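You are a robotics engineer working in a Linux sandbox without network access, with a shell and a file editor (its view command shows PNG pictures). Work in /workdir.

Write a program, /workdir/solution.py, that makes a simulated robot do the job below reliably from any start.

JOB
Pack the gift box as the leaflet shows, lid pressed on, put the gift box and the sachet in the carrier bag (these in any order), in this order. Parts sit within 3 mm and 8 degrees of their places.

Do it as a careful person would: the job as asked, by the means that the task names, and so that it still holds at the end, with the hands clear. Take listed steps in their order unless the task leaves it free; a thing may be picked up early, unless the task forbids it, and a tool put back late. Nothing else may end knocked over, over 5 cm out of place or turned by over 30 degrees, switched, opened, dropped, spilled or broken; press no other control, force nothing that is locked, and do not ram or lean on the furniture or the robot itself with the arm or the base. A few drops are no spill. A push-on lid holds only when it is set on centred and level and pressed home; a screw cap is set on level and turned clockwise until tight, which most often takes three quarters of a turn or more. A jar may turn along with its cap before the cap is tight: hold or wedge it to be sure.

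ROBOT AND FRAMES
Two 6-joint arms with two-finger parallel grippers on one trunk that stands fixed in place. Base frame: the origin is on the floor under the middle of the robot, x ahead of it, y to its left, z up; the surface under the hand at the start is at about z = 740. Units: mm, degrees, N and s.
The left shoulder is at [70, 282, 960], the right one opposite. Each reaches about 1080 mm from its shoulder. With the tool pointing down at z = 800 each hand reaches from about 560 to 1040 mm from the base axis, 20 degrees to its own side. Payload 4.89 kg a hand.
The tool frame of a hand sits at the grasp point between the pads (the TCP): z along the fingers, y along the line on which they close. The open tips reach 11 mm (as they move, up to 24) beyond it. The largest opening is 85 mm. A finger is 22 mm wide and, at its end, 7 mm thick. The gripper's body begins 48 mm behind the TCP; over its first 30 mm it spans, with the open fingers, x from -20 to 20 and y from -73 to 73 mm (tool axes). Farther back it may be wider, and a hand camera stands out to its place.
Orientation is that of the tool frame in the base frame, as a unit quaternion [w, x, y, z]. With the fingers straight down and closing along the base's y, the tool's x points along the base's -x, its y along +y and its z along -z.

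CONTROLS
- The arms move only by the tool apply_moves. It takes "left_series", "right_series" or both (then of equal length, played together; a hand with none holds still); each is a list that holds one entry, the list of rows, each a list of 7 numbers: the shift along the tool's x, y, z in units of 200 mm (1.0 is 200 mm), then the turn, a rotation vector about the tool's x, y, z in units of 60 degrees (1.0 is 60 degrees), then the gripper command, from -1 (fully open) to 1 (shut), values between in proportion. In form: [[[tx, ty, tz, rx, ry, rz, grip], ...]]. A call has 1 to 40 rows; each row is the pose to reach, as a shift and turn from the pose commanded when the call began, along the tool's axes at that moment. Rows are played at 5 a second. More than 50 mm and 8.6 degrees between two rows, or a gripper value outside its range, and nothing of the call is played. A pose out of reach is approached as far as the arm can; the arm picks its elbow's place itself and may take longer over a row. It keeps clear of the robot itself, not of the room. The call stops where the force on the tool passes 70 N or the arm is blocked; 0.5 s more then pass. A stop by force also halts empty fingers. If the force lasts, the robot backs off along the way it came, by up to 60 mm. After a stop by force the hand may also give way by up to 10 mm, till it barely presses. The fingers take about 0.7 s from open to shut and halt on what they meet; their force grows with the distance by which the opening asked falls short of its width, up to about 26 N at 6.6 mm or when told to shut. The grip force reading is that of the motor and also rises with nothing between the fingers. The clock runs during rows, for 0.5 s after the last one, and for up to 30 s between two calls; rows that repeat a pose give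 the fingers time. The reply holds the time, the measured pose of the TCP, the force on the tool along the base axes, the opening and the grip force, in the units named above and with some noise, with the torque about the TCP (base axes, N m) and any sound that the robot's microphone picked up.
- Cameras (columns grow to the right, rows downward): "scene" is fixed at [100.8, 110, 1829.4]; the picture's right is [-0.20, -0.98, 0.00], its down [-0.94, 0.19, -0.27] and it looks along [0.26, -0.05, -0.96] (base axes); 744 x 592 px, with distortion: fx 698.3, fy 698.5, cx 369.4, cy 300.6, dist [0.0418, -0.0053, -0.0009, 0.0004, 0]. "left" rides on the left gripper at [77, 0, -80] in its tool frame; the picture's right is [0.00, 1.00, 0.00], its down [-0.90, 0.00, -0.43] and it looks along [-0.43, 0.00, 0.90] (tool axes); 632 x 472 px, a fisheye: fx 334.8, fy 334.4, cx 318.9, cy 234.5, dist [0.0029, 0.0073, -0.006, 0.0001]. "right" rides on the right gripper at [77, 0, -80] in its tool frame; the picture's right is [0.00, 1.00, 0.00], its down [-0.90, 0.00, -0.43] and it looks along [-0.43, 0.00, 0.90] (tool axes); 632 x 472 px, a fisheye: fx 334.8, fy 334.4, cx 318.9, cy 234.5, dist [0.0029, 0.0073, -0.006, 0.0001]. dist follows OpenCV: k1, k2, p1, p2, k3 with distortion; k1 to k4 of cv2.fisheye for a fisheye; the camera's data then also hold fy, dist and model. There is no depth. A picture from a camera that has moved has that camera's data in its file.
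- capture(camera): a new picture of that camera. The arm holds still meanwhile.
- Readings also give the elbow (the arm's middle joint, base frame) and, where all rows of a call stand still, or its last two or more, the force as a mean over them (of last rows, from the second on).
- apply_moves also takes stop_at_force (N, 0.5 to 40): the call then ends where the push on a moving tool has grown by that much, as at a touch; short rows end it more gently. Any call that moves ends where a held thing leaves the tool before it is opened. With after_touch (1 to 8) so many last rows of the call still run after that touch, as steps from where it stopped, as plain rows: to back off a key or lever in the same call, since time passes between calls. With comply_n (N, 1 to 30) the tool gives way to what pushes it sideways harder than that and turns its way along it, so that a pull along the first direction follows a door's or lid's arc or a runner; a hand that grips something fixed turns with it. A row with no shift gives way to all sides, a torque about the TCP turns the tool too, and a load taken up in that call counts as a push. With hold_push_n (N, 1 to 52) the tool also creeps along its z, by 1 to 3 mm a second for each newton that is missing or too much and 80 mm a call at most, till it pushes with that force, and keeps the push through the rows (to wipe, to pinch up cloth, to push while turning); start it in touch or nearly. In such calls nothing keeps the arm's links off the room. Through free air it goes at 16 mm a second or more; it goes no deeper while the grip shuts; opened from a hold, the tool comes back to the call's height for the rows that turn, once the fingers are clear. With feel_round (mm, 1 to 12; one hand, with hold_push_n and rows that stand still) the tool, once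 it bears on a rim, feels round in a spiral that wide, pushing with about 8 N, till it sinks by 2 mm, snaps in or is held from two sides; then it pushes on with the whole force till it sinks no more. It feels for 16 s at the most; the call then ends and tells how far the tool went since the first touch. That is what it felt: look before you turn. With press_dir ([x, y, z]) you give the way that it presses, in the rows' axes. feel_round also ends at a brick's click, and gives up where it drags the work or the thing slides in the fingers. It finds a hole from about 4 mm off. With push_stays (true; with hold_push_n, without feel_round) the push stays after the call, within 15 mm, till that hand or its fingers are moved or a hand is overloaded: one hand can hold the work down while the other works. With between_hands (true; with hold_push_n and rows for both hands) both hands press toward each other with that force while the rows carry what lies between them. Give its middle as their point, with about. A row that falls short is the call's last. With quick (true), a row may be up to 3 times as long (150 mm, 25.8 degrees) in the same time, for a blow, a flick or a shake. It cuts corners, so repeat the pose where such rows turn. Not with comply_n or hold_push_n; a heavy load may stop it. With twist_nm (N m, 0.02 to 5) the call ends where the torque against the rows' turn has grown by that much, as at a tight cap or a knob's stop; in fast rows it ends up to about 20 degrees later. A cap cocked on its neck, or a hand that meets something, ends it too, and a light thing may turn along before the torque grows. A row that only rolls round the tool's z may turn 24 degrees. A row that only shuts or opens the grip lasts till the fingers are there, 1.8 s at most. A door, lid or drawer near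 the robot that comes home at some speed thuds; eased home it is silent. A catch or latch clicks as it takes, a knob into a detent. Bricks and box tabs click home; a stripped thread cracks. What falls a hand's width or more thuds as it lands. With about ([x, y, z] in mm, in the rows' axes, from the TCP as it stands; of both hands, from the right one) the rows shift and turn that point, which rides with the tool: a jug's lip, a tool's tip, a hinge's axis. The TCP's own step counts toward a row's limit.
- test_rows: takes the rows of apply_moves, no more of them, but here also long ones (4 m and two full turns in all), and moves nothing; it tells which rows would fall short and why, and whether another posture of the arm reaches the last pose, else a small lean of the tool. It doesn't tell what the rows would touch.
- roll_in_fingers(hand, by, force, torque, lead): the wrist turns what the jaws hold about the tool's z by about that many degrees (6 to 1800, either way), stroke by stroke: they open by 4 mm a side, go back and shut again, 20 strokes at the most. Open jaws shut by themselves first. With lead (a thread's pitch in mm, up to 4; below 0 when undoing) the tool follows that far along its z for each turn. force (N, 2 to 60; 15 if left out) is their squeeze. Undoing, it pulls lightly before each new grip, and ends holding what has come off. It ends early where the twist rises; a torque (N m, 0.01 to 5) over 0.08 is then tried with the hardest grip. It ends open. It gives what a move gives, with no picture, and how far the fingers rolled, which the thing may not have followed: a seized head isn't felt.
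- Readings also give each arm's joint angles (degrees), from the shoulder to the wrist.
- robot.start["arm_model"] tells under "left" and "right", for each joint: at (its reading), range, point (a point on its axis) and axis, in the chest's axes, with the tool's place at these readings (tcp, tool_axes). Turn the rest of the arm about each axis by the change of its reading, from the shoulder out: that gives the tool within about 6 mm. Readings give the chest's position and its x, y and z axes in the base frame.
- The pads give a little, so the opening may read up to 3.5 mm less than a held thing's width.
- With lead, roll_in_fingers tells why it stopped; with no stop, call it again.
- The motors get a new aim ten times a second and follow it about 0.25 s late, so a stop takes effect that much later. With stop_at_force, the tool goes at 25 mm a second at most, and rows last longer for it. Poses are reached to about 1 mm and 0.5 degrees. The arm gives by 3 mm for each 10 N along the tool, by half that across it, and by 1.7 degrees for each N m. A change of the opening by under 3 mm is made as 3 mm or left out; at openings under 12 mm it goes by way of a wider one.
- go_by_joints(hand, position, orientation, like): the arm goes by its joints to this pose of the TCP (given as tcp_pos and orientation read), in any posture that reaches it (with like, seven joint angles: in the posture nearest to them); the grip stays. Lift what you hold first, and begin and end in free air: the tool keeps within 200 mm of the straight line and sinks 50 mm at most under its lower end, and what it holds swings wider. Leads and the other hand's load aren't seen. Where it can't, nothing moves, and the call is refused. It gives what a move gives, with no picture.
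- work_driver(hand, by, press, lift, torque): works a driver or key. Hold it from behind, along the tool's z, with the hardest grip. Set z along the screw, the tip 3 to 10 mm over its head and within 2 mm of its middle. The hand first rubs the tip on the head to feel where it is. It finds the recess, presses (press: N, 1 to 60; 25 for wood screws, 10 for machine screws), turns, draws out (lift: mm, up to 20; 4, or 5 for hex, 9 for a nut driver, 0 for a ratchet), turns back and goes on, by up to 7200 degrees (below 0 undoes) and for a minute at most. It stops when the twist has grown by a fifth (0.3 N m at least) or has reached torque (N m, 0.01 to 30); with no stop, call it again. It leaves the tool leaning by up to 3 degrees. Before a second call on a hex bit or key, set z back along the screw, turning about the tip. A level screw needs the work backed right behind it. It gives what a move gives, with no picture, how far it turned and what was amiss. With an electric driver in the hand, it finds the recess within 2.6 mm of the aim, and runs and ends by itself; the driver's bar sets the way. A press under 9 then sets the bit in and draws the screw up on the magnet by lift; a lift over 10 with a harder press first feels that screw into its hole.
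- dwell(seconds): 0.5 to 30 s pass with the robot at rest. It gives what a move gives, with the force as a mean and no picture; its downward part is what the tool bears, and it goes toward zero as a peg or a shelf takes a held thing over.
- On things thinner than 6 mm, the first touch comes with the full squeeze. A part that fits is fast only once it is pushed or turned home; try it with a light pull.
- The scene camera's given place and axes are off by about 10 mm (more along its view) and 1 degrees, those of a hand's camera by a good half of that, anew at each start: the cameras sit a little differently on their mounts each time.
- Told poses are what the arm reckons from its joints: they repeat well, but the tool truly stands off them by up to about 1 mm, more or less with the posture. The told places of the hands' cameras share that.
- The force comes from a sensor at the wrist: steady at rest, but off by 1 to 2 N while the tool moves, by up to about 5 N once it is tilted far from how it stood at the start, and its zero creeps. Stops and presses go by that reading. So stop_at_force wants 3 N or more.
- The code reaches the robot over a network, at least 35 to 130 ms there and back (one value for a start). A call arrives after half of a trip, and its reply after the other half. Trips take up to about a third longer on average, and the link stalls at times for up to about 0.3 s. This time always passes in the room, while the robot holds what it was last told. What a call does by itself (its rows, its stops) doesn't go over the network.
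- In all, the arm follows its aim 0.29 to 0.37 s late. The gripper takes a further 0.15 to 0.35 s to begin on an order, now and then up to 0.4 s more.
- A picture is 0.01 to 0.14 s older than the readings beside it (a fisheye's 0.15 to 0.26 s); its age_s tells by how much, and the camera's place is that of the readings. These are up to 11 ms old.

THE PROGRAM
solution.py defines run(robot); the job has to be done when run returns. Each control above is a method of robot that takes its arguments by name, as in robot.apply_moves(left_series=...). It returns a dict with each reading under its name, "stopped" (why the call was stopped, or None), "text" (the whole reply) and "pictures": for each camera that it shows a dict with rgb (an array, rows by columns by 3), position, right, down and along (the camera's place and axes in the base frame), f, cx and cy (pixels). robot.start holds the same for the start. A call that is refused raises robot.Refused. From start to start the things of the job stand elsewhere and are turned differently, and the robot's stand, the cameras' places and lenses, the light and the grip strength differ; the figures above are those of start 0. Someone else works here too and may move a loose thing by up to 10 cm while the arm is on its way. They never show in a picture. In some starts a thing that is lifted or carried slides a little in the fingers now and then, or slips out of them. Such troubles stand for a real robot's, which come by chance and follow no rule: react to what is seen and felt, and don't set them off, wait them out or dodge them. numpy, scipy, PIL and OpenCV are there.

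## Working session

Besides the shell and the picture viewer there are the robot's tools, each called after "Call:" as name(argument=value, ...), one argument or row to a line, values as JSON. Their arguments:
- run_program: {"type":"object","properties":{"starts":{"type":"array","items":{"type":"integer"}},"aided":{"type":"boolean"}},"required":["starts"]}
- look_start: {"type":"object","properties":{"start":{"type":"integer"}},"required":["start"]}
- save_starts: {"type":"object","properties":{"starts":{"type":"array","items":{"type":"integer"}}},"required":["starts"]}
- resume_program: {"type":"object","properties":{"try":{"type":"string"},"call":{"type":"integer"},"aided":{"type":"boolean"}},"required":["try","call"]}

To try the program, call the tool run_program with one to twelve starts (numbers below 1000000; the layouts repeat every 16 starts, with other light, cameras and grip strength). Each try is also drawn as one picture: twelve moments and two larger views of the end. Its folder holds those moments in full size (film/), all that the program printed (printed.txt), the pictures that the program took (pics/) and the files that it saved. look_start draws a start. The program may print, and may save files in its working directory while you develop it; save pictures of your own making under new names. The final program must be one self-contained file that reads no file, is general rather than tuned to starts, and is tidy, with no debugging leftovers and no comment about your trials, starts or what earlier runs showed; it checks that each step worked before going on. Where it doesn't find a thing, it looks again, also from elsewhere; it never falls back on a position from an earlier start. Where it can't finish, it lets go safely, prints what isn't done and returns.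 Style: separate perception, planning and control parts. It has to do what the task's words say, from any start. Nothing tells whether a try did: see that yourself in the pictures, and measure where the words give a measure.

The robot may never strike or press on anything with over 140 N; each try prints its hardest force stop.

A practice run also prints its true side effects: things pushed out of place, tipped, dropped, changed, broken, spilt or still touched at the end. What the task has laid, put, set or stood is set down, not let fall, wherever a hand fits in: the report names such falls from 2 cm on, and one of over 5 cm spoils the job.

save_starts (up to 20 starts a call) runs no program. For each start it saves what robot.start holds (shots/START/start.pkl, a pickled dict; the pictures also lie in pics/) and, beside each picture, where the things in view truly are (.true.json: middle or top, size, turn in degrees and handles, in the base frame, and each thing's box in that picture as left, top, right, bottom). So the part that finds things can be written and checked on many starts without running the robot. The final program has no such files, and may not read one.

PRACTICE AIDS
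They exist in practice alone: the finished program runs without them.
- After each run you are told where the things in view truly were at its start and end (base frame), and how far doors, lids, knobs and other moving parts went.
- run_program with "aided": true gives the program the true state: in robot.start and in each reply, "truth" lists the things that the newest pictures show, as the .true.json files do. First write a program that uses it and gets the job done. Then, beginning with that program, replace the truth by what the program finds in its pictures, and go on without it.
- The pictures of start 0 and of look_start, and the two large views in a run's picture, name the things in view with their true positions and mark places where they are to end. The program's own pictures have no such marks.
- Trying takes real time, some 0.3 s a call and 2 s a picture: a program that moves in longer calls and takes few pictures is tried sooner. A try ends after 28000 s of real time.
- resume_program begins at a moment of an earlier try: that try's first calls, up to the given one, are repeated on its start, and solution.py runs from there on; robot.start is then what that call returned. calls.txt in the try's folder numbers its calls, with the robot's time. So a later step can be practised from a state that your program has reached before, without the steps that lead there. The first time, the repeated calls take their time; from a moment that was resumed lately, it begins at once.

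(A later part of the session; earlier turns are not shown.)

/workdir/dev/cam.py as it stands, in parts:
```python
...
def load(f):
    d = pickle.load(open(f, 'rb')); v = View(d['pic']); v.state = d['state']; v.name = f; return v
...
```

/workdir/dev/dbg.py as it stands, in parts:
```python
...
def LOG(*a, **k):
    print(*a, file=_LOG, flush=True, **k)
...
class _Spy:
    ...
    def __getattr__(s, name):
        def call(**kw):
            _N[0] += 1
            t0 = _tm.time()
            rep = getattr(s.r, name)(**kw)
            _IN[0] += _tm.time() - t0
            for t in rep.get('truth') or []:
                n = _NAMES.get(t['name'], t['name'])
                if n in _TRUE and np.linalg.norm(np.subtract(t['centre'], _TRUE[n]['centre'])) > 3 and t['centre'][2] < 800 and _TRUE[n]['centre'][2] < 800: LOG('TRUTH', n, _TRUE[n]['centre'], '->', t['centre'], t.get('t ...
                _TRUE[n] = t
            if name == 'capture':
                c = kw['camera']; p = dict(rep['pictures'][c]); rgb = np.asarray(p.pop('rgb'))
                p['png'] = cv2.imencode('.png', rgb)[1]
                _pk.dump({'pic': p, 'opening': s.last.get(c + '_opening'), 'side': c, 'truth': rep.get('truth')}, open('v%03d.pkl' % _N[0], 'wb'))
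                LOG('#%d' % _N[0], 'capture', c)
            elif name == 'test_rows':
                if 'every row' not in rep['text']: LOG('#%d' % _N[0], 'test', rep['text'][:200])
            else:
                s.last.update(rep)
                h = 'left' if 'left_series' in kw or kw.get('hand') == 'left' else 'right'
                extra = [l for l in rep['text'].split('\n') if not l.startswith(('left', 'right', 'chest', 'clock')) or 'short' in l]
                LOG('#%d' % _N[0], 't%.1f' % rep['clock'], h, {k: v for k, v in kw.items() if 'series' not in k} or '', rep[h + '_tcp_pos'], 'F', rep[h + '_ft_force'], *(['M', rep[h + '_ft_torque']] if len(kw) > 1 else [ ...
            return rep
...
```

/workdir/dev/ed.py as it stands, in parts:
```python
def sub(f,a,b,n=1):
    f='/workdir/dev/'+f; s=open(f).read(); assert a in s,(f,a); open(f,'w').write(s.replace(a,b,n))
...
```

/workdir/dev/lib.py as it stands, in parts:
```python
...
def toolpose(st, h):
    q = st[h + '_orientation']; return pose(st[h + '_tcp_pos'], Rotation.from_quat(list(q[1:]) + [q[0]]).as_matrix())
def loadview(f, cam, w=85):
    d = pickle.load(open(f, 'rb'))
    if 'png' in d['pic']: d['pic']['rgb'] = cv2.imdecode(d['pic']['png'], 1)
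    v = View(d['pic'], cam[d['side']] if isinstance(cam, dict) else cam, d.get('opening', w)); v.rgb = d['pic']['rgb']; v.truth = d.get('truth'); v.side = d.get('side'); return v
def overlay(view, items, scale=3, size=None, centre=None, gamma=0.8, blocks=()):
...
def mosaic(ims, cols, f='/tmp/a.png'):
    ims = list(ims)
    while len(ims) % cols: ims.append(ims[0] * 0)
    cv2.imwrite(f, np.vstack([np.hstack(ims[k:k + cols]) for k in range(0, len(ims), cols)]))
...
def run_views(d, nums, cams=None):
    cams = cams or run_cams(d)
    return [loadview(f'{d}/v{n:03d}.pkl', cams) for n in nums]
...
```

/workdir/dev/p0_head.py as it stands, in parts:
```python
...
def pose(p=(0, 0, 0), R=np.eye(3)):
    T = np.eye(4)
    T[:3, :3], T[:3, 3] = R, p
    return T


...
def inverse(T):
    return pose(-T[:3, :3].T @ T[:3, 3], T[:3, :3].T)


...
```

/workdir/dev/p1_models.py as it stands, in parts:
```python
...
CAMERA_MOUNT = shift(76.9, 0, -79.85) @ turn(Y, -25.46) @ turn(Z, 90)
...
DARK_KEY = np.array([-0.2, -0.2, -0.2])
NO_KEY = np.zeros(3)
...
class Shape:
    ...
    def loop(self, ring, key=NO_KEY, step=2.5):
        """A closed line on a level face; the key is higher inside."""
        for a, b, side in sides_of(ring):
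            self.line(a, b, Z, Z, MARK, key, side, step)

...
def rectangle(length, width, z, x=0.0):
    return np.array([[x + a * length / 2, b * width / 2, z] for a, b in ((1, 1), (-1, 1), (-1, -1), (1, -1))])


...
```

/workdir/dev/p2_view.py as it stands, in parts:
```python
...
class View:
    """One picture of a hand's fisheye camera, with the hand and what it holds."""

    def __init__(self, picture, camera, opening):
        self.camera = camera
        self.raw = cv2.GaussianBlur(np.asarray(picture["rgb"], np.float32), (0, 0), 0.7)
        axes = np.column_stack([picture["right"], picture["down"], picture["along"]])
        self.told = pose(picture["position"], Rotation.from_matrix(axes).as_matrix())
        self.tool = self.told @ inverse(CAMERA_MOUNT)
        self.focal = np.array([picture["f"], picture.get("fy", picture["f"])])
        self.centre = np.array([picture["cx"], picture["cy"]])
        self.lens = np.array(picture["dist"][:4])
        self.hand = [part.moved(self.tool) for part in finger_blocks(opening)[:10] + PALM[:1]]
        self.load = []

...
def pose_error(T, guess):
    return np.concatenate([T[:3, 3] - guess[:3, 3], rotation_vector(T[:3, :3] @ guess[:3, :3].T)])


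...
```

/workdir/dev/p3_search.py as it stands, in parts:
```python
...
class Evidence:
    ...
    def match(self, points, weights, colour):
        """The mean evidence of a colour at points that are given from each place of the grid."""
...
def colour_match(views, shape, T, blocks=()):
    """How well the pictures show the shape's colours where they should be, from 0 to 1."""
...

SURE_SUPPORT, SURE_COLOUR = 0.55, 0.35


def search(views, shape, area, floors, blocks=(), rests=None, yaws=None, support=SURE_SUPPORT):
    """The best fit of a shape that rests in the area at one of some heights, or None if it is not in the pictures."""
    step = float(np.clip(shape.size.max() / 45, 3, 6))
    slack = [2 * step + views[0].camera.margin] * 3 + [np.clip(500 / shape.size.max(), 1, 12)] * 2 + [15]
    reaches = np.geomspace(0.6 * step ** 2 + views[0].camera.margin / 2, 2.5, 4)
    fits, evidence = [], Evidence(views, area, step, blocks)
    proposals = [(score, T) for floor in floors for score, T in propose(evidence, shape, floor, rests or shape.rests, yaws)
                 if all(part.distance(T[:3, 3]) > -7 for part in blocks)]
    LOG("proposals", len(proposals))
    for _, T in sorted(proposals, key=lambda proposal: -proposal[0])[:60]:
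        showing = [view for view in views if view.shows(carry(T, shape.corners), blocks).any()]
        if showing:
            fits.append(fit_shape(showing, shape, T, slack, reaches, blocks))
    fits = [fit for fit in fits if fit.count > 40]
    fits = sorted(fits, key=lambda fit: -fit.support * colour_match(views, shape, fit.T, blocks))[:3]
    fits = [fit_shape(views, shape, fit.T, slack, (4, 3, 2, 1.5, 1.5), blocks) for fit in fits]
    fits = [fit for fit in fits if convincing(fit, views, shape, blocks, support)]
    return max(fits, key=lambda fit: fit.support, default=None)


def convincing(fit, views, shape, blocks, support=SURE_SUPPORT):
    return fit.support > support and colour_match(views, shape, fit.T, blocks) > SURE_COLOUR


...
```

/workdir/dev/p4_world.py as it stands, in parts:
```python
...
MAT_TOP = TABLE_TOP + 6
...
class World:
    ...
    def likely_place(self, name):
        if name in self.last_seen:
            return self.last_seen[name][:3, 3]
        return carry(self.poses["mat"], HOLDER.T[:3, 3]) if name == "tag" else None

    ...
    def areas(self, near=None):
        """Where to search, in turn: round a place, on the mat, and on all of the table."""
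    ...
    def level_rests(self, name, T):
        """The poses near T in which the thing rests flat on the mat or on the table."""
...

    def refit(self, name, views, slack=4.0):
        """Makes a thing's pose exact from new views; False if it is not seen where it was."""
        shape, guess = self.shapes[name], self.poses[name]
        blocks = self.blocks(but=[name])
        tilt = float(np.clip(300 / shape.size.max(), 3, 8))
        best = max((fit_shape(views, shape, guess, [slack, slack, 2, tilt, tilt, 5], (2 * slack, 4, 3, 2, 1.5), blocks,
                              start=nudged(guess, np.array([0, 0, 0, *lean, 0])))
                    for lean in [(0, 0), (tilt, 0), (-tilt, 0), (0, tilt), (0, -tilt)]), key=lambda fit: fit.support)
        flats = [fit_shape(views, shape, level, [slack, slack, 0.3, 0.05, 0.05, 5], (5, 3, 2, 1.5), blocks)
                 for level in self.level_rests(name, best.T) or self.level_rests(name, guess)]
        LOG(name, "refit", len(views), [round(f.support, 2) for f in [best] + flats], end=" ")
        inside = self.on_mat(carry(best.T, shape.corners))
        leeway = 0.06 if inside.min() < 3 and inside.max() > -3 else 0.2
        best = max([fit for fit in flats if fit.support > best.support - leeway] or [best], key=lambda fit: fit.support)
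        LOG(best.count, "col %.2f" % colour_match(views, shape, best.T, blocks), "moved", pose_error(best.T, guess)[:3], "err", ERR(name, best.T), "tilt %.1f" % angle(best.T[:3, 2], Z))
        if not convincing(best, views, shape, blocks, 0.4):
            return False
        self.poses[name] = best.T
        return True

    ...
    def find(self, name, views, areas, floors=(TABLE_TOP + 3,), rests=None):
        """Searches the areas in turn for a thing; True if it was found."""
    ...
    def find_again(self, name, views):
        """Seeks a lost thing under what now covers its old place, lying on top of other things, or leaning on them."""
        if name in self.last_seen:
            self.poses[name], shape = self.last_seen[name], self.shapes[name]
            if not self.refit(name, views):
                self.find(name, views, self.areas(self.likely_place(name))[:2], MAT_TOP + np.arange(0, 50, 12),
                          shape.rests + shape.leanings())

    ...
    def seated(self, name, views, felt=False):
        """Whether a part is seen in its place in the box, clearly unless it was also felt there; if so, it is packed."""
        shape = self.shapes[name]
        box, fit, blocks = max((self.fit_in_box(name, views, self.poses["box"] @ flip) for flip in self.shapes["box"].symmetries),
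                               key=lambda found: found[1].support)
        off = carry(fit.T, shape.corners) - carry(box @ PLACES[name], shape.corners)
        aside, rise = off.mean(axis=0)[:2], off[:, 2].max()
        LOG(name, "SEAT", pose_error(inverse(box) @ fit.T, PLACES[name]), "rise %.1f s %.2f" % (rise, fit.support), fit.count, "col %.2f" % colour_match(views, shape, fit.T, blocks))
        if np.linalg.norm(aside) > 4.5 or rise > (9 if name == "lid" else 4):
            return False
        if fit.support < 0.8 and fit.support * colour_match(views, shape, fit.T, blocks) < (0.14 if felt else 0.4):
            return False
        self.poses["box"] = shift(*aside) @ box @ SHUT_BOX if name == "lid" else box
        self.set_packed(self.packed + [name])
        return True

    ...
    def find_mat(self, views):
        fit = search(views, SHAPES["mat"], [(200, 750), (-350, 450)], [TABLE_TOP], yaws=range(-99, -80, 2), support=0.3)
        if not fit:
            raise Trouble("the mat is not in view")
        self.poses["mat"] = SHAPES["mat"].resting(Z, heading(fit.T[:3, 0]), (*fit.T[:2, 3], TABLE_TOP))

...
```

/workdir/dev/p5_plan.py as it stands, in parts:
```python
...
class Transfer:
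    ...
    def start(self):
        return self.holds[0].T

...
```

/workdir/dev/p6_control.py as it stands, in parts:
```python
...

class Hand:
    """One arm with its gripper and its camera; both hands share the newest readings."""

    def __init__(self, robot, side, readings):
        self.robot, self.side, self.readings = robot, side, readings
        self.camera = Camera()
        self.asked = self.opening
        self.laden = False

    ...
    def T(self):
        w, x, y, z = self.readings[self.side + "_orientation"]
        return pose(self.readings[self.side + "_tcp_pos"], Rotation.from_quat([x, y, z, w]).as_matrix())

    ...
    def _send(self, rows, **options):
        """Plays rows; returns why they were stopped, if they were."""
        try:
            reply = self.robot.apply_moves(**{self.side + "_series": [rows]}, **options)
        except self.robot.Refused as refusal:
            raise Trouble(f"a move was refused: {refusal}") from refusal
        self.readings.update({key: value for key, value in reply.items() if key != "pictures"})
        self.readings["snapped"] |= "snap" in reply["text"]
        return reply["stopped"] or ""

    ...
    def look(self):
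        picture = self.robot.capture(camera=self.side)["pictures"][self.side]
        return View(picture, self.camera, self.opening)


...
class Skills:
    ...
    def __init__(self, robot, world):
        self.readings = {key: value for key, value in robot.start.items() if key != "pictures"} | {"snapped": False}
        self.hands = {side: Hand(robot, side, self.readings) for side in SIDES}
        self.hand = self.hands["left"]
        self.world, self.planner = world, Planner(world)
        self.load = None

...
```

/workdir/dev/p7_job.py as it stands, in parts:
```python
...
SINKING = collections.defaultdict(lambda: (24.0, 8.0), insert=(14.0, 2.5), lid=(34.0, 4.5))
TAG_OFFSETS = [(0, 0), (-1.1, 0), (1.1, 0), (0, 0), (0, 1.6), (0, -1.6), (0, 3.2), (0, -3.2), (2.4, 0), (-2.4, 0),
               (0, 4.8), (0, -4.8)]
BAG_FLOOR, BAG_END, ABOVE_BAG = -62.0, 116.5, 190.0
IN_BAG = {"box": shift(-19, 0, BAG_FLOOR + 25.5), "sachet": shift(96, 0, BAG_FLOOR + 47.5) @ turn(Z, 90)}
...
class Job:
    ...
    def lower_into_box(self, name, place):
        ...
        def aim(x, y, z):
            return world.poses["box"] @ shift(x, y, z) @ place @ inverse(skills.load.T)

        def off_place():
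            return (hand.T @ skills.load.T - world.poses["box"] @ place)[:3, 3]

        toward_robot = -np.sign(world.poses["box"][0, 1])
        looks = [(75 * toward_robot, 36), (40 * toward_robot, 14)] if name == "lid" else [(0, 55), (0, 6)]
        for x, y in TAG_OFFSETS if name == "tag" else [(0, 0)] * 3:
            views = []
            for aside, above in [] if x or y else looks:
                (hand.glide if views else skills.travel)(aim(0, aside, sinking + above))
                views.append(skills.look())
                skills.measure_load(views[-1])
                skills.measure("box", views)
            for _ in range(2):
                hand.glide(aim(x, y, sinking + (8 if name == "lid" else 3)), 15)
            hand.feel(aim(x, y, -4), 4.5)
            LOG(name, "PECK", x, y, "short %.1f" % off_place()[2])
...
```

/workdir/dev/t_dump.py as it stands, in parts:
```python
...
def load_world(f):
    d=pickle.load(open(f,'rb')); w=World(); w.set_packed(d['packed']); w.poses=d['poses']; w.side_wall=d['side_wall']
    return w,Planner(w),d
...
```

```bash
cd /workdir && cat dev/p1_*.py
```

```text
# ======================================================================================
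# Models: the gripper and the things of the job
# ======================================================================================

CAMERA_MOUNT = shift(76.9, 0, -79.85) @ turn(Y, -25.46) @ turn(Z, 90)
WIDEST = 85.0


def tip_reach(opening):
    """How far the finger tips stand beyond the TCP; they swing forward as they shut."""
    return float(np.sqrt(57.5 ** 2 - (opening / 2 - 5.7) ** 2) - 33.0)


def bar(a, b, half_x, half_thickness):
    """A link of the finger mechanism between two points given as (y, z)."""
    a, b = np.array([0, *a], float), np.array([0, *b], float)
    along = unit(b - a)
    frame = pose((a + b) / 2, np.column_stack([X, np.cross(along, X), along]))
    return Block(frame, np.array([half_x, half_thickness, np.linalg.norm(b - a) / 2 + half_thickness]))


def finger_blocks(opening):
    """The two fingers and their links in the tool frame, the pads first."""
    y, tip = opening / 2, tip_reach(opening)
    inner, outer = (y + 7.5, tip - 44.5), (y + 25.5, tip - 51.0)
    knuckle = (62.0 - max(0.0, 44.0 - opening) * 0.14, -66.0 - opening * 0.25)
    parts = [block((-11, y, tip - 38), (11, y + 7.5, tip)),
             block((-7, y + 7.5, tip - 38), (7, y + 14, tip - 11)),
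             bar(inner, outer, 13.5, 6.5), bar(inner, (13.2, -77.5), 19.5, 6.5), bar(outer, knuckle, 13.5, 6.5),
             bar(knuckle, (30.6, -83.5), 13.5, 6.5)]
    return [side for part in parts for side in (part, part.moved(turn(Z, 180)))]


PALM = [block((-30, -38, -92), (30, 38, -64)), block((-40, -40, -190), (40, 40, -92))]
CAMERA_HOUSING = [Block(CAMERA_MOUNT @ shift(z=-16), np.full(3, 18.0)), block((40, -12, -135), (85, 12, -105))]

# Colour keys: weights on white-balanced RGB that are higher on a thing than around it.
GOLD_KEY = np.array([0.6, 0.4, -1.0])
PINK_KEY = np.array([1.0, -1.0, 0.0])
COPPER_KEY = np.array([1.0, -0.5, -1.0])
GREEN_KEY = np.array([-0.4, 1.0, -0.6])
WHITE_KEY = np.array([0.0, 0.0, 0.6])
DARK_KEY = np.array([-0.2, -0.2, -0.2])
NO_KEY = np.zeros(3)

COLOURS = ["gold", "pink", "green", "brown", "copper", "white", "dark", "mat"]
OUTLINE, CORNER, MARK = 0, 1, 2


class Shape:
    """A rigid thing: sample points on its edges and coloured faces, and the room it takes.

    An OUTLINE edge shows only against the background, a CORNER also between two faces in view,
    and a MARK wherever its face is in view. rests lists the directions of the thing that may
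    point up, each with the turn about the vertical after which the thing looks the same (0 if round).
    """

    def __init__(self, size, rests):
        self.size, self.rests = np.array(size, float), rests
        self.symmetries = [turn(Z, yaw) for yaw in range(0, 360, rests[0][1] or 15)]
        self.solids = [block(-self.size / 2, self.size / 2)]
        self.blinds = []
        self.edges, self.paints, self.corners = np.zeros((0, 19)), np.zeros((0, 7)), np.zeros((0, 3))

    def line(self, a, b, face1, face2, kind, key=NO_KEY, out=None, step=2.5):
        a, b = np.asarray(a, float), np.asarray(b, float)
        count = max(1, int(np.linalg.norm(b - a) / step))
        out = unit(np.add(face1, face2)) if out is None else out
        rows = [[*(a + (b - a) * (k + 0.5) / count), *unit(b - a), *face1, *face2, *out, *key, kind]
                for k in range(count)]
        self.edges = np.vstack([self.edges, rows])

    def loop(self, ring, key=NO_KEY, step=2.5):
        """A closed line on a level face; the key is higher inside."""
        for a, b, side in sides_of(ring):
            self.line(a, b, Z, Z, MARK, key, side, step)

    def loft(self, rings, keys, step=2.5, creases=True):
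        """A convex body through level rings, from the foot up; one key for each band."""
        rings = np.array(rings, float)
        self.corners = np.vstack([self.corners, *rings])
        after = np.roll(rings, -1, axis=1)
        sides = unit(np.cross(after[1:] - rings[:-1], rings[1:] - after[:-1]))
        bands = [np.tile(-Z, (rings.shape[1], 1)), *sides, np.tile(Z, (rings.shape[1], 1))]
        for level, ring in enumerate(rings):
            key = keys[min(level, len(keys) - 1)]
            for k, point in enumerate(ring):
                edges = [(after[level, k], bands[level][k], bands[level + 1][k])]
                if level < len(sides):
                    edges.append((rings[level + 1, k], sides[level, k - 1], sides[level, k]))
                for end, face1, face2 in edges:
                    kind = CORNER if creases and face1 @ face2 < 0.5 else OUTLINE
                    self.line(point, end, face1, face2, kind, key, step=step)

    def paint(self, points, normals, colour):
        """Sample points that show the given colour."""
        points = np.asarray(points, float)
        rows = [points, np.broadcast_to(normals, points.shape), np.full((len(points), 1), COLOURS.index(colour))]
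        self.paints = np.vstack([self.paints, np.hstack(rows)])

    def paint_cuboid(self, colour, step):
        inner = np.maximum(self.size / 2 - 2.5, 0)
        for axis, sign in itertools.product(range(3), (-1, 1)):
            spans = [np.unique(np.linspace(-h, h, int(2 * h / step) + 3)) for h in inner]
            spans[axis] = [sign * self.size[axis] / 2]
            self.paint(list(itertools.product(*spans)), sign * np.eye(3)[axis], colour)

    def leanings(self):
        """Like rests, the directions that may point up when the thing leans on something."""
        if self.solids[0].round:
            tilts = [(0, tilt) for tilt in (22, 45, 68, 112, 135, 158)]
        elif self.size.max() > 100:
            tilts = [(0, tilt) for tilt in (15, 30, 45, 60, 75)] + [(90, 8), (90, 16)]
        else:
            tilts = list(itertools.product((0, 45, 90, 135), (25, 50, 75))) + [(45, 90), (135, 90)]
        return [((turn(Z, bearing) @ turn(X, tilt))[:3, 2], 360) for bearing, tilt in tilts]

    def lowest(self, T):
        return float(carry(T, self.corners)[:, 2].min())

    def resting(self, up, yaw, place):
        """The pose of the thing on a level place, with one of its directions pointing up."""
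        T = turn(Z, yaw) @ raising(up)
        return pose(place) @ shift(z=-self.lowest(T)) @ T


def rectangle(length, width, z, x=0.0):
    return np.array([[x + a * length / 2, b * width / 2, z] for a, b in ((1, 1), (-1, 1), (-1, -1), (1, -1))])


def circle(radius, z, x=0.0, count=40):
    t = np.arange(count) * 2 * np.pi / count
    return np.column_stack([x + radius * np.cos(t), radius * np.sin(t), np.full(count, z)])


def sides_of(ring):
    """Start, end and outward normal of each side of a level polygon."""
    return [(a, b, unit(np.cross(b - a, Z))) for a, b in zip(ring, np.roll(ring, -1, axis=0))]


def cuboid_shape(size, key, colour, rests, step, rounding=0.0, creases=True):
    shape = Shape(size, rests)
    length, width, height = shape.size - rounding
    shape.loft([rectangle(length, width, z) for z in (-height / 2, height / 2)], [key], step, creases)
    shape.paint_cuboid(colour, 4 * step)
    return shape


def pot_shape(colour, key):
    """A round pot with a gold cap that bears a disc of the pot's colour."""
    shape = Shape((34, 34, 40), [(Z, 0), (X, 360), (-Z, 0)])
    shape.solids[0].round = True
    cap_foot = 7.2
    shape.loft([circle(15.6, -19.8), circle(17, -18.4), circle(16.95, cap_foot), circle(16.8, 18.6),
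                circle(15.6, 19.8)], [key, key, NO_KEY, NO_KEY], 1.5)
    shape.loop(circle(11.55, 20))
    for a, b, side in sides_of(circle(17, cap_foot)):
        shape.line(a, b, side, side, MARK, out=Z)
    for z in (-16, -9, -2, 3, 10.5, 16):
        shape.paint(circle(17, z, count=12), circle(1, 0, count=12), "gold" if z > cap_foot else colour)
    shape.paint(np.vstack([circle(8, 20, count=10), circle(3.5, 20, count=4)]), Z, colour)
    shape.paint(circle(14.3, 20, count=16), Z, "gold")
    shape.paint(np.vstack([circle(13, -20, count=12), circle(6, -20, count=6)]), -Z, colour)
    return shape


def tag_shape():
    """A white card; in shadow its face may be darker than what lies beside it."""
    shape = cuboid_shape((34, 2, 40), WHITE_KEY, "white", [(Z, 180), (Y, 180)], 1.2, creases=False)
    shape.edges[np.abs(shape.edges[:, 5]) > 0.9, 15:18] = NO_KEY
    return shape


INSERT_SIZE = (175.6, 43.6, 24.0)
WELLS_X = (-65.85, -23.8, 18.3)
POCKET_X, SLOT_X = 54.0, 77.0
INSERT_TOP = 19.0


def add_holes(shape, z):
    for ring in [circle(17.8, z, x) for x in WELLS_X] + [rectangle(17.6, 33.6, z, POCKET_X)]:
        shape.loop(ring)
    shape.loop(rectangle(3.6, 35.6, z, SLOT_X), DARK_KEY / 2)


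def insert_shape():
    shape = cuboid_shape(INSERT_SIZE, DARK_KEY, "dark", [(Z, 360), (X, 360), (Y, 360)], 3.0)
    add_holes(shape, INSERT_SIZE[2] / 2)
    return shape


def box_shape(packed=()):
    """The open box, a white neck on a gold foot, with the named parts in their places."""
    shape = Shape((190, 58, 18), [(Z, 360 if packed else 180)])
    shape.corners = shape.solids[0].skin(1e3)
    for length, width, sign in [(183.4, 51.4, 1)] + [(177.2, 45.0, -1)] * (not packed):
        for a, b, side in sides_of(rectangle(length, width, 9)):
            shape.line(a, b, Z, sign * side, OUTLINE, WHITE_KEY, step=3.0)
    for ring, key in ((rectangle(183.4, 51.4, 1), WHITE_KEY), (rectangle(189.8, 57.6, -8.5), GOLD_KEY)):
        for a, b, side in sides_of(ring):
            shape.line(a, b, side, side, MARK, key, -Z, step=5.0)
    along = np.linspace(-85, 85, 15)
    shape.paint([(x, y, 9) for x in along for y in (-24.2, 24.2)], Z, "white")
    shape.paint([(x, y, 9) for x in (-90.2, 90.2) for y in (-15, -5, 5, 15)], Z, "white")
    if not packed:
        shape.paint([(0.85 * x, y, -5) for x in along for y in (-8, 8)], Z, "gold")
        return shape
    for a, b, side in sides_of(rectangle(*INSERT_SIZE[:2], INSERT_TOP)):
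        shape.line(a, b, Z, side, CORNER, DARK_KEY)
    add_holes(shape, INSERT_TOP)
    shape.blinds = [SHAPES[name].solids[0].moved(PLACES[name]) for name in packed]
    shape.solids += shape.blinds
    shape.blinds[0] = shape.blinds[0].moved(shift(z=-1.5))
    top = np.array([(x, y, INSERT_TOP) for x in np.linspace(-84, 84, 25) for y in (-18, -6, 6, 18)])
    for name, solid in zip(packed[1:], shape.blinds[1:]):
        top = top[solid.distance(top) > 3]
        for row in SHAPES[name].paints[SHAPES[name].paints[:, 5] > 0.9]:
            shape.paint(carry(PLACES[name] @ shift(z=1.5), [row[:3]]), Z, COLOURS[int(row[6])])
    shape.paint(top, Z, "dark")
    return shape


def rim_shape():
    """The inner edge of the lid's rim, which tells its open side."""
    shape = Shape((190, 58, 41), [(Z, 180)])
    for a, b, side in sides_of(rectangle(184, 52, -20.5)):
        shape.line(a, b, -Z, -Z, MARK, -WHITE_KEY, side, 3.5)
    return shape


def sachet_shape():
    """A stand-up pouch: a rounded foot that tapers to a flat seam."""
    shape = Shape((82, 34, 95), [(Z, 180), (unit((0, 1, -0.16)), 360)])
    t = (np.arange(28) + 0.5) * 2 * np.pi / 28
    section = np.column_stack([np.sign(f(t)) * np.abs(f(t)) ** 0.55 for f in (np.cos, np.sin)])
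    profile = [(-47.5, 35, 15.8), (-35, 37.4, 16.3), (-20, 39, 14.8), (-6, 39.7, 13), (8, 40.2, 9.3), (20, 40.8, 4.5),
               (30, 41, 1.1), (47.5, 41, 1.1)]
    rings = [np.column_stack([section * (a, b), np.full(len(t), z)]) for z, a, b in profile]
    shape.loft(rings, [COPPER_KEY], 3.0, creases=False)
    for lower, upper in zip(rings, rings[1:]):
        middle = ((lower + upper) / 2)[::2]
        shape.paint(middle, unit(middle * (0.2, 1, 0)) + 0.15 * Z, "copper")
    shape.paint(rings[0][::2] * (0.7, 0.6, 1), -Z, "copper")
    shape.solids = [block((-39, -17, -47.5), (39, 17, 5)), block((-41, -9, 5), (41, 9, 47.5))]
    return shape


BAG_RIM, HANDLE_TOP = 62.5, 171.5


def bag_shape():
    """The open carrier bag, with an upright handle on each long wall."""
    shape = Shape((238, 133, 2 * BAG_RIM), [(Z, 180)])
    shape.loft([rectangle(237, 130, -BAG_RIM), rectangle(238, 133.3, BAG_RIM)], [GOLD_KEY], 5.0, creases=False)
    for z in (-30, 10, 50):
        for a, b, _ in sides_of(rectangle(228, 123, z)):
            shape.paint(np.linspace(a, b, 7)[1:], Z, "gold")
    shape.solids += [block((-55, y - 6, BAG_RIM), (55, y + 6, HANDLE_TOP)) for y in (-66, 66)]
    return shape


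def mat_shape():
    shape = Shape((520, 260, 6), [(Z, 180)])
    shape.corners = shape.solids[0].skin(1e3)
    shape.loop(rectangle(520, 260, 3), DARK_KEY, 10.0)
    shape.paint([(x, y, 3) for x in np.linspace(-250, 250, 15) for y in np.linspace(-120, 120, 7)], Z, "mat")
    return shape


def leaflet_shape():
    """The white board with the leaflet, leaning back before a dark wall; its y runs up the page."""
    shape = Shape((420, 301, 4), [(turn(X, -60)[:3, 2], 360)])
    shape.corners = shape.solids[0].skin(1e3)
    shape.solids = [block((-210, -152, -20), (210, 152, 2))]
    shape.loop(rectangle(420, 301, 0), -DARK_KEY, 8.0)
    return shape


SHAPES = {
    "insert": insert_shape(),
    "face cream": pot_shape("white", NO_KEY),
    "clay mask": pot_shape("green", GREEN_KEY),
    "night cream": pot_shape("brown", DARK_KEY),
    "soap": cuboid_shape((16, 32, 40), PINK_KEY, "pink", [(Z, 180), (X, 180), (Y, 180)], 1.5, rounding=0.6),
    "tag": tag_shape(),
    "lid": cuboid_shape((190, 58, 41), GOLD_KEY, "gold", [(Z, 180), (X, 360), (Y, 360), (-Z, 180)], 3.5, rounding=0.2),
    "lid's rim": rim_shape(),
    "box": box_shape(),
    "shut box": cuboid_shape((190, 58, 51), GOLD_KEY, "gold", [(Z, 180), (Y, 180)], 3.5, rounding=0.2),
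    "sachet": sachet_shape(),
    "bag": bag_shape(),
    "mat": mat_shape(),
    "leaflet": leaflet_shape(),
}

# What the leaflet shows: the parts in their order, each with its place in the box.
PLACES = {
    "insert": shift(z=7),
    "face cream": shift(WELLS_X[0], 0, 15),
    "clay mask": shift(WELLS_X[1], 0, 15),
    "night cream": shift(WELLS_X[2], 0, 15),
    "soap": shift(POCKET_X, 0, 15),
    "tag": shift(SLOT_X, 0, 15) @ turn(Z, 90),
    "lid": shift(z=21.5),
}
```

```bash
cd /workdir && cat > /tmp/t1.py <<'E'
exec(open('/workdir/dev/lib.py').read())
for s in range(0,16,2):
    st = pickle.load(open(f'/workdir/shots/{s}/start.pkl','rb'))
    for h in ('left','right'):
        p = st['pictures'][h]
        axes = np.column_stack([p['right'], p['down'], p['along']])
        tool = pose(p['position'], Rotation.from_matrix(axes).as_matrix()) @ inverse(CAMERA_MOUNT)
        print(s, h, pose_error(tool, toolpose(st, h)), end='   ')
    print()
import re
for d in ['runs/024_start9', 'runs/019_start1','runs/019_start13']:
    last = {}; out = {'left': [], 'right': []}
    for l in open(d + '/log.txt'):
        m = re.match(r'#(\d+) t[\d.]+ (left|right) .*?\[([-\d., ]+)\] F', l)
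        if m: last[m[2]] = np.array(eval(m[3]))
        m = re.match(r'#(\d+) capture (\w+)', l)
        if m:
            p = pickle.load(open(f'{d}/v{int(m[1]):03d}.pkl','rb'))['pic']
            axes = np.column_stack([p['right'], p['down'], p['along']])
            tool = pose(p['position'], Rotation.from_matrix(axes).as_matrix()) @ inverse(CAMERA_MOUNT)
            out[m[2]].append(tool[:3,3] - last[m[2]])
    for h in out: print(d, h, len(out[h]), np.mean(out[h],0), np.std(out[h],0))
E
python3 /tmp/t1.py
```

```text
0 left [-0.24 -0.2  -0.09 -0.01 -0.04  0.12]   0 right [-1.25 -0.07  0.2   0.05 -0.04  0.12]   
2 left [ 0.11 -0.18 -0.14  0.   -0.01  0.01]   2 right [-0.34 -0.89  0.22  0.03 -0.06 -0.04]   
4 left [ 0.11  0.34 -0.23 -0.01  0.06  0.01]   4 right [ 0.79 -0.49 -0.26 -0.04  0.   -0.02]   
6 left [ 0.01  0.03  0.07 -0.1  -0.05 -0.02]   6 right [ 0.49 -1.   -0.16 -0.11 -0.03 -0.03]   
8 left [ 0.21 -0.3   0.06 -0.05 -0.15  0.05]   8 right [-0.74 -0.31  0.41 -0.02 -0.12  0.13]   
10 left [ 0.98  0.51 -2.07  0.07 -0.06  0.01]   10 right [ 0.91  0.29  0.16  0.06 -0.01  0.  ]   
12 left [-0.31 -0.25 -0.16 -0.1  -0.06 -0.01]   12 right [-0.42  0.76 -0.18 -0.09 -0.08 -0.03]   
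14 left [ 0.48 -0.03  0.13 -0.11 -0.06  0.09]   14 right [-0.68 -1.2  -0.14 -0.11 -0.04  0.04]   
runs/024_start9 left 93 [ 0.03  0.31 -0.05] [0.16 0.15 0.15]
runs/024_start9 right 64 [ 1.35  0.01 -0.06] [0.15 0.14 0.16]
runs/019_start1 left 83 [-0.29 -0.15 -0.  ] [0.16 0.15 0.13]
runs/019_start1 right 52 [-0.37  0.73 -0.06] [0.16 0.14 0.13]
runs/019_start13 left 46 [ 0.12  0.24 -0.08] [0.18 0.17 0.15]
runs/019_start13 right 78 [ 1.24 -0.21 -0.04] [0.17 0.16 0.16]
```

```bash
cd /workdir && cat > /tmp/e.py <<'E'
exec(open('/workdir/dev/ed.py').read())
sub('p2_view.py', '''    def __init__(self, picture, camera, opening):''', '''    def __init__(self, picture, camera, tcp, opening):''')
sub('p2_view.py', '''        self.told = pose(picture["position"], Rotation.from_matrix(axes).as_matrix())
        self.tool = self.told @ inverse(CAMERA_MOUNT)
''', '''        # Placed from the TCP as read, so that what the hand sees and where it goes share one frame.
        self.tool = pose(tcp, Rotation.from_matrix(axes).as_matrix() @ CAMERA_MOUNT[:3, :3].T)
        self.told = self.tool @ CAMERA_MOUNT
''')
sub('p6_control.py', '''        self.readings.update({key: value for key, value in reply.items() if key != "pictures"})
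        self.readings["snapped"] |=''', '''        self.readings.update(readings_of(reply))
        self.readings["snapped"] |=''')
sub('p6_control.py', '''        picture = self.robot.capture(camera=self.side)["pictures"][self.side]
        return View(picture, self.camera, self.opening)
''', '''        reply = self.robot.capture(camera=self.side)
        self.readings.update(readings_of(reply))
        return View(reply["pictures"][self.side], self.camera, self.T[:3, 3], self.opening)
''')
sub('p6_control.py', '''class Hand:''', '''def readings_of(reply):
    return {key: value for key, value in reply.items() if key != "pictures"}


class Hand:''')
sub('p6_control.py', '''{key: value for key, value in robot.start.items() if key != "pictures"} | {"snapped": False}''', '''readings_of(robot.start) | {"snapped": False}''')
sub('dbg.py', ''''side': c,''', ''''side': c, 'tcp': rep.get(c + '_tcp_pos'),''')
sub('dbg.py', '''LOG('#%d' % _N[0], 'capture', c)''', '''LOG('#%d' % _N[0], 'capture', c, rep.get(c + '_tcp_pos'))''')
sub('lib.py', '''    v = View(d['pic'], cam[d['side']] if isinstance(cam, dict) else cam, d.get('opening', w))''', '''    p = d['pic']; tcp = d.get('tcp') or (pose(p['position'], Rotation.from_matrix(np.column_stack([p['right'], p['down'], p['along']])).as_matrix()) @ inverse(CAMERA_MOUNT))[:3, 3]
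    v = View(d['pic'], cam[d['side']] if isinstance(cam, dict) else cam, tcp, d.get('opening', w))''')

# 2: retry offsets
sub('p7_job.py', '''TAG_OFFSETS = [(0, 0), (-1.1, 0), (1.1, 0), (0, 0), (0, 1.6), (0, -1.6), (0, 3.2), (0, -3.2), (2.4, 0), (-2.4, 0),
               (0, 4.8), (0, -4.8)]
''', '''# Where a part is aimed at, try after try, along and across the box.
AIMS = collections.defaultdict(
    lambda: [(0, 0), (0, 0), (-1.1, 0), (1.1, 0)],
    tag=[(0, 0), (-1.1, 0), (1.1, 0), (0, 0), (0, 1.6), (0, -1.6), (0, 3.2), (0, -3.2), (2.4, 0), (-2.4, 0), (0, 4.8), (0, -4.8)])
''')
sub('p7_job.py', '''        for x, y in TAG_OFFSETS if name == "tag" else [(0, 0)] * 3:
            views = []
            for aside, above in [] if x or y else looks:''', '''        for x, y in AIMS[name]:
            views = []
            for aside, above in [] if name == "tag" and (x or y) else looks:''')
# 3: seated
sub('p4_world.py', '''        if fit.support < 0.8 and fit.support * colour_match(views, shape, fit.T, blocks) < (0.14 if felt else 0.4):
            return False
''', '''        colour = colour_match(views, shape, fit.T, blocks)
        if not (fit.support > 0.8 or (fit.support * colour > 0.14 if felt else min(fit.support, colour) > 0.6)):
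            return False
''')
# 4: per-shape certainty
sub('p1_models.py', '''    point up, each with the turn about the vertical after which the thing looks the same (0 if round).
    """
''', '''    point up, each with the turn about the vertical after which the thing looks the same (0 if round).
    sure is the share of its edges that a search has to see.
    """
''')
sub('p1_models.py', '''        self.blinds = []
''', '''        self.blinds, self.sure = [], 0.55
''')
sub('p1_models.py', '''    shape.edges[np.abs(shape.edges[:, 5]) > 0.9, 15:18] = NO_KEY
''', '''    shape.edges[np.abs(shape.edges[:, 5]) > 0.9, 15:18] = NO_KEY
    shape.sure = 0.7
''')
sub('p1_models.py', '''    shape.loop(rectangle(520, 260, 3), DARK_KEY, 10.0)
''', '''    shape.sure = 0.3
    shape.loop(rectangle(520, 260, 3), DARK_KEY, 10.0)
''')
sub('p3_search.py', '''SURE_SUPPORT, SURE_COLOUR = 0.55, 0.35


def search(views, shape, area, floors, blocks=(), rests=None, yaws=None, support=SURE_SUPPORT):''', '''def search(views, shape, area, floors, blocks=(), rests=None, yaws=None):''')
sub('p3_search.py', '''convincing(fit, views, shape, blocks, support)]''', '''convincing(fit, views, shape, blocks, shape.sure)]''')
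sub('p3_search.py', '''def convincing(fit, views, shape, blocks, support=SURE_SUPPORT):
    return fit.support > support and colour_match(views, shape, fit.T, blocks) > SURE_COLOUR''', '''def convincing(fit, views, shape, blocks, support):
    return fit.support > support and colour_match(views, shape, fit.T, blocks) > 0.35''')
sub('p4_world.py', ''', yaws=range(-99, -80, 2), support=0.3)''', ''', yaws=range(-99, -80, 2))''')
sub('p4_world.py', '''    def refit(self, name, views, slack=4.0):
        """Makes a thing's pose exact from new views; False if it is not seen where it was."""
        shape, guess = self.shapes[name], self.poses[name]
''', '''    def refit(self, name, views, support=0.4):
        """Makes a thing's pose exact from new views; False if it is not seen where it was."""
        shape, guess, slack = self.shapes[name], self.poses[name], 4.0
''')
sub('p4_world.py', '''        if not convincing(best, views, shape, blocks, 0.4):''', '''        if not convincing(best, views, shape, blocks, support):''')
sub('p4_world.py', '''            if not self.refit(name, views):
                self.find(name, views, self.areas(self.likely_place(name))[:2], MAT_TOP''', '''            if not self.refit(name, views, 0.4 if self.level_rests(name, self.poses[name]) else max(shape.sure, 0.6)):
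                self.find(name, views, self.areas(self.likely_place(name))[:2], MAT_TOP''')
E
python3 /tmp/e.py && grep -n "refit(" dev/p*.py | grep -v "def " | cut -c1-150; grep -n -E "TROUBLE|=====|TRUTH|DROP|transfers" runs/024_start13/log.txt | sed -n '25,90p' | cut -c1-200
```

```text
dev/p4_world.py:137:                self.refit(name, views)
dev/p4_world.py:152:            if not self.refit(name, views, 0.4 if self.level_rests(name, self.poses[name]) else max(shape.sure, 0.6)):
dev/p6_control.py:264:        if not self.world.refit(name, views) or self.world.gone(name, views[-1]):
dev/p7_job.py:143:        if not ("bag" in world.poses and world.refit("bag", views)) and not world.find("bag", views, world.areas(target)[1:2]):
dev/p7_job.py:184:            if name in world.poses and world.in_view(name, views) and not world.refit(name, views):
300:TRUTH clay mask [493.0, -8.0, 795.0] -> [492.0, -8.0, 770.0] 0
308:===== pack the night cream 0 
309:night cream transfers 0 []
310:night cream transfers 104 [('left', 0.8, False), ('left', 0.9, False), ('left', 1.1, False), ('left', 1.3, False)]
327:TRUTH night cream [298.0, 308.0, 766.0] -> [297.0, 309.0, 791.0] 0
330:TRUTH night cream [297.0, 309.0, 791.0] -> [326.0, 194.0, 792.0] 0
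334:TRUTH night cream [326.0, 194.0, 792.0] -> [325.0, 194.0, 775.0] 1
336:TRUTH night cream [325.0, 194.0, 775.0] -> [325.0, 194.0, 766.0] 0
340:night cream transfers 2 [('right', -0.1, True), ('left', 0.6, True)]
358:TRUTH night cream [326.0, 194.0, 766.0] -> [326.0, 194.0, 791.0] 1
373:TRUTH night cream [493.0, -51.0, 797.0] -> [493.0, -51.0, 790.0] 4
376:TRUTH night cream [493.0, -51.0, 790.0] -> [493.0, -51.0, 770.0] 0
384:===== pack the soap 0 
385:soap transfers 2 [('right', 0.7, True), ('left', 0.5, True)]
401:TRUTH soap [460.0, 336.0, 760.0] -> [460.0, 336.0, 785.0] 0
404:>>> DROP soap row 32
410:TROUBLE what the hand held has slipped out w306.pkl
411:===== pack the soap 1 recover
434:===== pack the tag 0 
435:tag transfers 2 [('right', 0.6, True), ('left', 0.7, True)]
450:TRUTH sachet [545.0, 255.0, 794.0] -> [621.0, 261.0, 752.0] 99
452:TRUTH tag [407.0, 113.0, 766.0] -> [407.0, 112.0, 792.0] 0
455:>>> DROP tag row 25
459:TROUBLE what the hand held has slipped out w354.pkl
460:===== pack the tag 1 recover
491:===== pack the tag 1 
492:tag transfers 0 []
493:tag transfers 0 []
494:box transfers 0 []
500:TRUTH box [494.0, -33.0, 755.0] -> [495.0, -11.0, 755.0] 0
501:TRUTH insert [493.0, -34.0, 762.0] -> [494.0, -10.0, 762.0] 0
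502:TRUTH face cream [495.0, 33.0, 770.0] -> [496.0, 55.0, 770.0] 0
503:TRUTH clay mask [494.0, -9.0, 770.0] -> [495.0, 13.0, 770.0] 0
504:TRUTH night cream [493.0, -51.0, 770.0] -> [494.0, -28.0, 770.0] 0
505:TRUTH soap [492.0, -98.0, 782.0] -> [493.0, -74.0, 782.0] 87
506:TRUTH tag [493.0, -141.0, 756.0] -> [493.0, -140.0, 747.0] 90
509:TROUBLE there was no room to take the tag w388.pkl
510:===== pack the tag 2 recover
538:===== pack the tag 2 
539:tag transfers 0 []
540:tag transfers 0 []
541:box transfers 0 []
547:TRUTH box [495.0, -11.0, 755.0] -> [495.0, 11.0, 755.0] 0
548:TRUTH insert [494.0, -10.0, 762.0] -> [495.0, 12.0, 762.0] 0
549:TRUTH face cream [496.0, 55.0, 770.0] -> [496.0, 78.0, 770.0] 0
550:TRUTH clay mask [495.0, 13.0, 770.0] -> [495.0, 36.0, 770.0] 0
551:TRUTH night cream [494.0, -28.0, 770.0] -> [494.0, -5.0, 770.0] 0
552:TRUTH soap [493.0, -73.0, 782.0] -> [494.0, -50.0, 782.0] 88
555:TROUBLE there was no room to take the tag w423.pkl
556:===== pack the tag 3 recover
592:===== pack the tag 3 
593:tag transfers 0 []
594:tag transfers 0 []
595:box transfers 0 []
603:TRUTH box [495.0, 12.0, 755.0] -> [496.0, 62.0, 755.0] 0
604:TRUTH insert [495.0, 13.0, 762.0] -> [496.0, 63.0, 762.0] 0
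605:TRUTH face cream [496.0, 79.0, 770.0] -> [496.0, 128.0, 770.0] 0
606:TRUTH clay mask [495.0, 36.0, 770.0] -> [496.0, 86.0, 770.0] 0
607:TRUTH night cream [494.0, -4.0, 770.0] -> [495.0, 46.0, 770.0] 0
608:TRUTH soap [494.0, -50.0, 782.0] -> [495.0, 0.0, 782.0] 71
611:TROUBLE there was no room to take the tag w464.pkl
612:===== pack the tag 4 recover
640:===== pack the tag 4 
641:tag transfers 0 []
642:tag transfers 113 [('right', 8.9, False), ('right', 8.9, False), ('left', 9.3, False), ('left', 9.3, False)]
659:TRUTH tag [495.0, -140.0, 747.0] -> [494.0, -140.0, 770.0] 90
```

```bash
cd /workdir && grep -n -E "TROUBLE|=====|TRUTH lid|DROP|transfers|lid refit" runs/024_start13/log.txt | awk -F: '$1>700' | cut -c1-190 | sed -n '1,60p'
```

```text
705:TROUBLE what the hand held has slipped out w540.pkl
706:===== pack the tag 5 recover
729:lid refit 9 [np.float64(0.95), np.float64(0.94)] 954 col 0.96 moved [0.13 0.28 0.01] err [ 0.3  0.7 -0.3] tilt 0.0
740:===== pack the tag 5 
741:tag transfers 0 []
742:tag transfers 124 [('left', 8.5, False), ('left', 8.7, False), ('left', 8.7, False), ('left', 8.7, False)]
772:tag transfers 3 [('left', 4.8, True), ('left', 7.0, True), ('left', 7.3, True)]
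872:TROUBLE what the hand held has slipped out w665.pkl
873:===== pack the tag 6 recover
897:lid refit 9 [np.float64(0.89), np.float64(0.89)] 1392 col 0.96 moved [-0.08 -0.33 -0.08] err [ 0.3  0.4 -0.3] tilt 0.0
903:===== pack the tag 6 
904:tag transfers 0 []
905:tag transfers 81 [('left', 7.9, False), ('right', 7.6, False), ('left', 8.0, False), ('left', 8.2, False)]
937:tag transfers 3 [('left', 4.8, True), ('left', 7.0, True), ('left', 7.3, True)]
976:===== pack the lid 0 
977:lid transfers 2 [('left', 0.3, True), ('right', 0.3, True)]
980:lid refit 1 [np.float64(0.91), np.float64(0.72)] 216 col 1.02 moved [ 0.42 -0.57  1.13] err [ 0.7 -0.2  0.8] tilt 0.6
985:lid refit 2 [np.float64(0.82), np.float64(0.8)] 356 col 0.97 moved [ 0.01  0.14 -0.94] err [ 0.7 -0.  -0.1] tilt 0.0
989:lid refit 3 [np.float64(0.78), np.float64(0.79)] 518 col 0.93 moved [0.03 0.4  0.15] err [0.7 0.4 0. ] tilt 0.0
993:TRUTH lid [309.0, -85.0, 767.0] -> [310.0, -85.0, 792.0] 0
1001:>>> DROP lid row 65
1007:TROUBLE what the hand held has slipped out w766.pkl
1008:===== pack the lid 1 recover
1037:lid refit 9 [np.float64(0.91)] 1773 col 1.02 moved [-0. -0. -0.] err [0.4 0.6 0.5] tilt 162.6
1040:===== pack the lid 1 
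1041:lid transfers 0 []
1042:lid transfers 0 []
1043:box transfers 0 []
1048:lid refit 1 [np.float64(0.91)] 90 col 1.01 moved [-0.22 -0.07  0.12] err [0.2 0.5 0.6] tilt 16.8
1051:TRUTH lid [441.0, 65.0, 774.0] -> [438.0, 38.0, 774.0] 14
1054:TROUBLE there was no room to take the lid w803.pkl
1055:===== pack the lid 2 recover
1080:lid refit 9 [np.float64(0.91), np.float64(0.26)] 1386 col 1.02 moved [ 0.01 -0.   -0.  ] err [-0.1  0.5  0.4] tilt 163.3
1082:===== pack the lid 2 
1083:lid transfers 0 []
1084:lid transfers 0 []
1085:box transfers 0 []
1089:lid refit 1 [np.float64(0.8), np.float64(0.08)] 100 col 1.01 moved [ 0.2  -0.51  0.13] err [0.1 0.  0.5] tilt 16.1
1092:TRUTH lid [438.0, 38.0, 774.0] -> [434.0, 36.0, 775.0] 6
1094:TRUTH lid [434.0, 36.0, 775.0] -> [438.0, 38.0, 774.0] 16
1096:TROUBLE there was no room to take the lid w839.pkl
1097:===== pack the lid 3 recover
1126:lid refit 9 [np.float64(0.9), np.float64(0.23)] 1697 col 1.01 moved [ 0.   -0.   -0.01] err [0.3 0.8 0.3] tilt 163.2
1129:===== pack the lid 3 
1130:lid transfers 0 []
1131:lid transfers 0 []
1132:box transfers 0 []
1136:lid refit 1 [np.float64(0.8), np.float64(0.07)] 98 col 1.01 moved [-0.38 -0.2   0.08] err [-0.1  0.6  0.4] tilt 15.9
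1139:TRUTH lid [438.0, 38.0, 774.0] -> [435.0, 37.0, 775.0] 8
1141:TRUTH lid [435.0, 37.0, 775.0] -> [438.0, 38.0, 774.0] 16
1143:TROUBLE there was no room to take the lid w875.pkl
1144:===== pack the lid 4 recover
1170:lid refit 9 [np.float64(0.92), np.float64(0.26)] 1312 col 1.02 moved [ 0.   -0.   -0.01] err [0.2 0.8 0.3] tilt 163.6
1172:===== pack the lid 4 
1173:lid transfers 0 []
1174:lid transfers 0 []
1175:box transfers 0 []
1179:lid refit 1 [np.float64(0.84), np.float64(0.1)] 97 col 1.01 moved [-0.06  0.01 -0.28] err [0.1 0.8 0. ] tilt 15.8
1184:TROUBLE there was no room to take the lid w911.pkl
1185:===== pack the lid 5 recover
```

```bash
cd /workdir && cat dev/t_dump.py && cat > /tmp/t2.py <<'E'
exec(open('/workdir/dev/t_dump.py').read())
w, pl, d = load_world('/workdir/runs/024_start13/w839.pkl')
for n,T in w.poses.items(): print(n, T[:3,3], T[:3,0], T[:3,2])
d='/workdir/runs/024_start13'
import re
nums=[int(f[-7:-4]) for f in sorted(glob.glob(d+'/v*.pkl')) if 805<int(f[-7:-4])<840]
V=run_views(d,nums)
mosaic([v.rgb[...,::-1] for v in V[3:7]],2)
E
python3 /tmp/t2.py
```

```text
exec(open('/workdir/dev/lib.py').read())
def load_world(f):
    d=pickle.load(open(f,'rb')); w=World(); w.set_packed(d['packed']); w.poses=d['poses']; w.side_wall=d['side_wall']
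    return w,Planner(w),d
def why(w,pl,name):
    T0=w.poses[name]
    for side in SIDES:
        blocks=pl.obstacles(side,[name])
        for S in w.shapes[name].symmetries:
            for k,g in enumerate(pl.grasps(name)):
                tool=T0@S@g.T; lean=angle(tool[:3,2],-Z)
                if lean<63 and abs(tool[2,1])<0.4:
                    arm=posture(side,tool)
                    print(side,k,'w%.0f lean %.0f yaw %.0f'%(g.width,lean,lean_and_yaw(tool)[1]),'noarm' if arm is None else 'roll %.0f room %.1f'%(arm.roll,pl.grip_room(side,tool,g,blocks)))
mat [416.08  59.4  743.66] [-0. -1.  0.] [-0.  0.  1.]
leaflet [651.36 -92.91 874.99] [-0.02 -1.   -0.  ] [-0.87  0.01  0.5 ]
bag [ 433.16 -372.19  802.44] [-0.01  1.   -0.  ] [-0.  0.  1.]
box [496.08  63.31 755.02] [-0.01 -1.   -0.  ] [ 0. -0.  1.]
sachet [621.63 261.89 752.  ] [-0.07  1.    0.  ] [ 0.98  0.07 -0.16]
```

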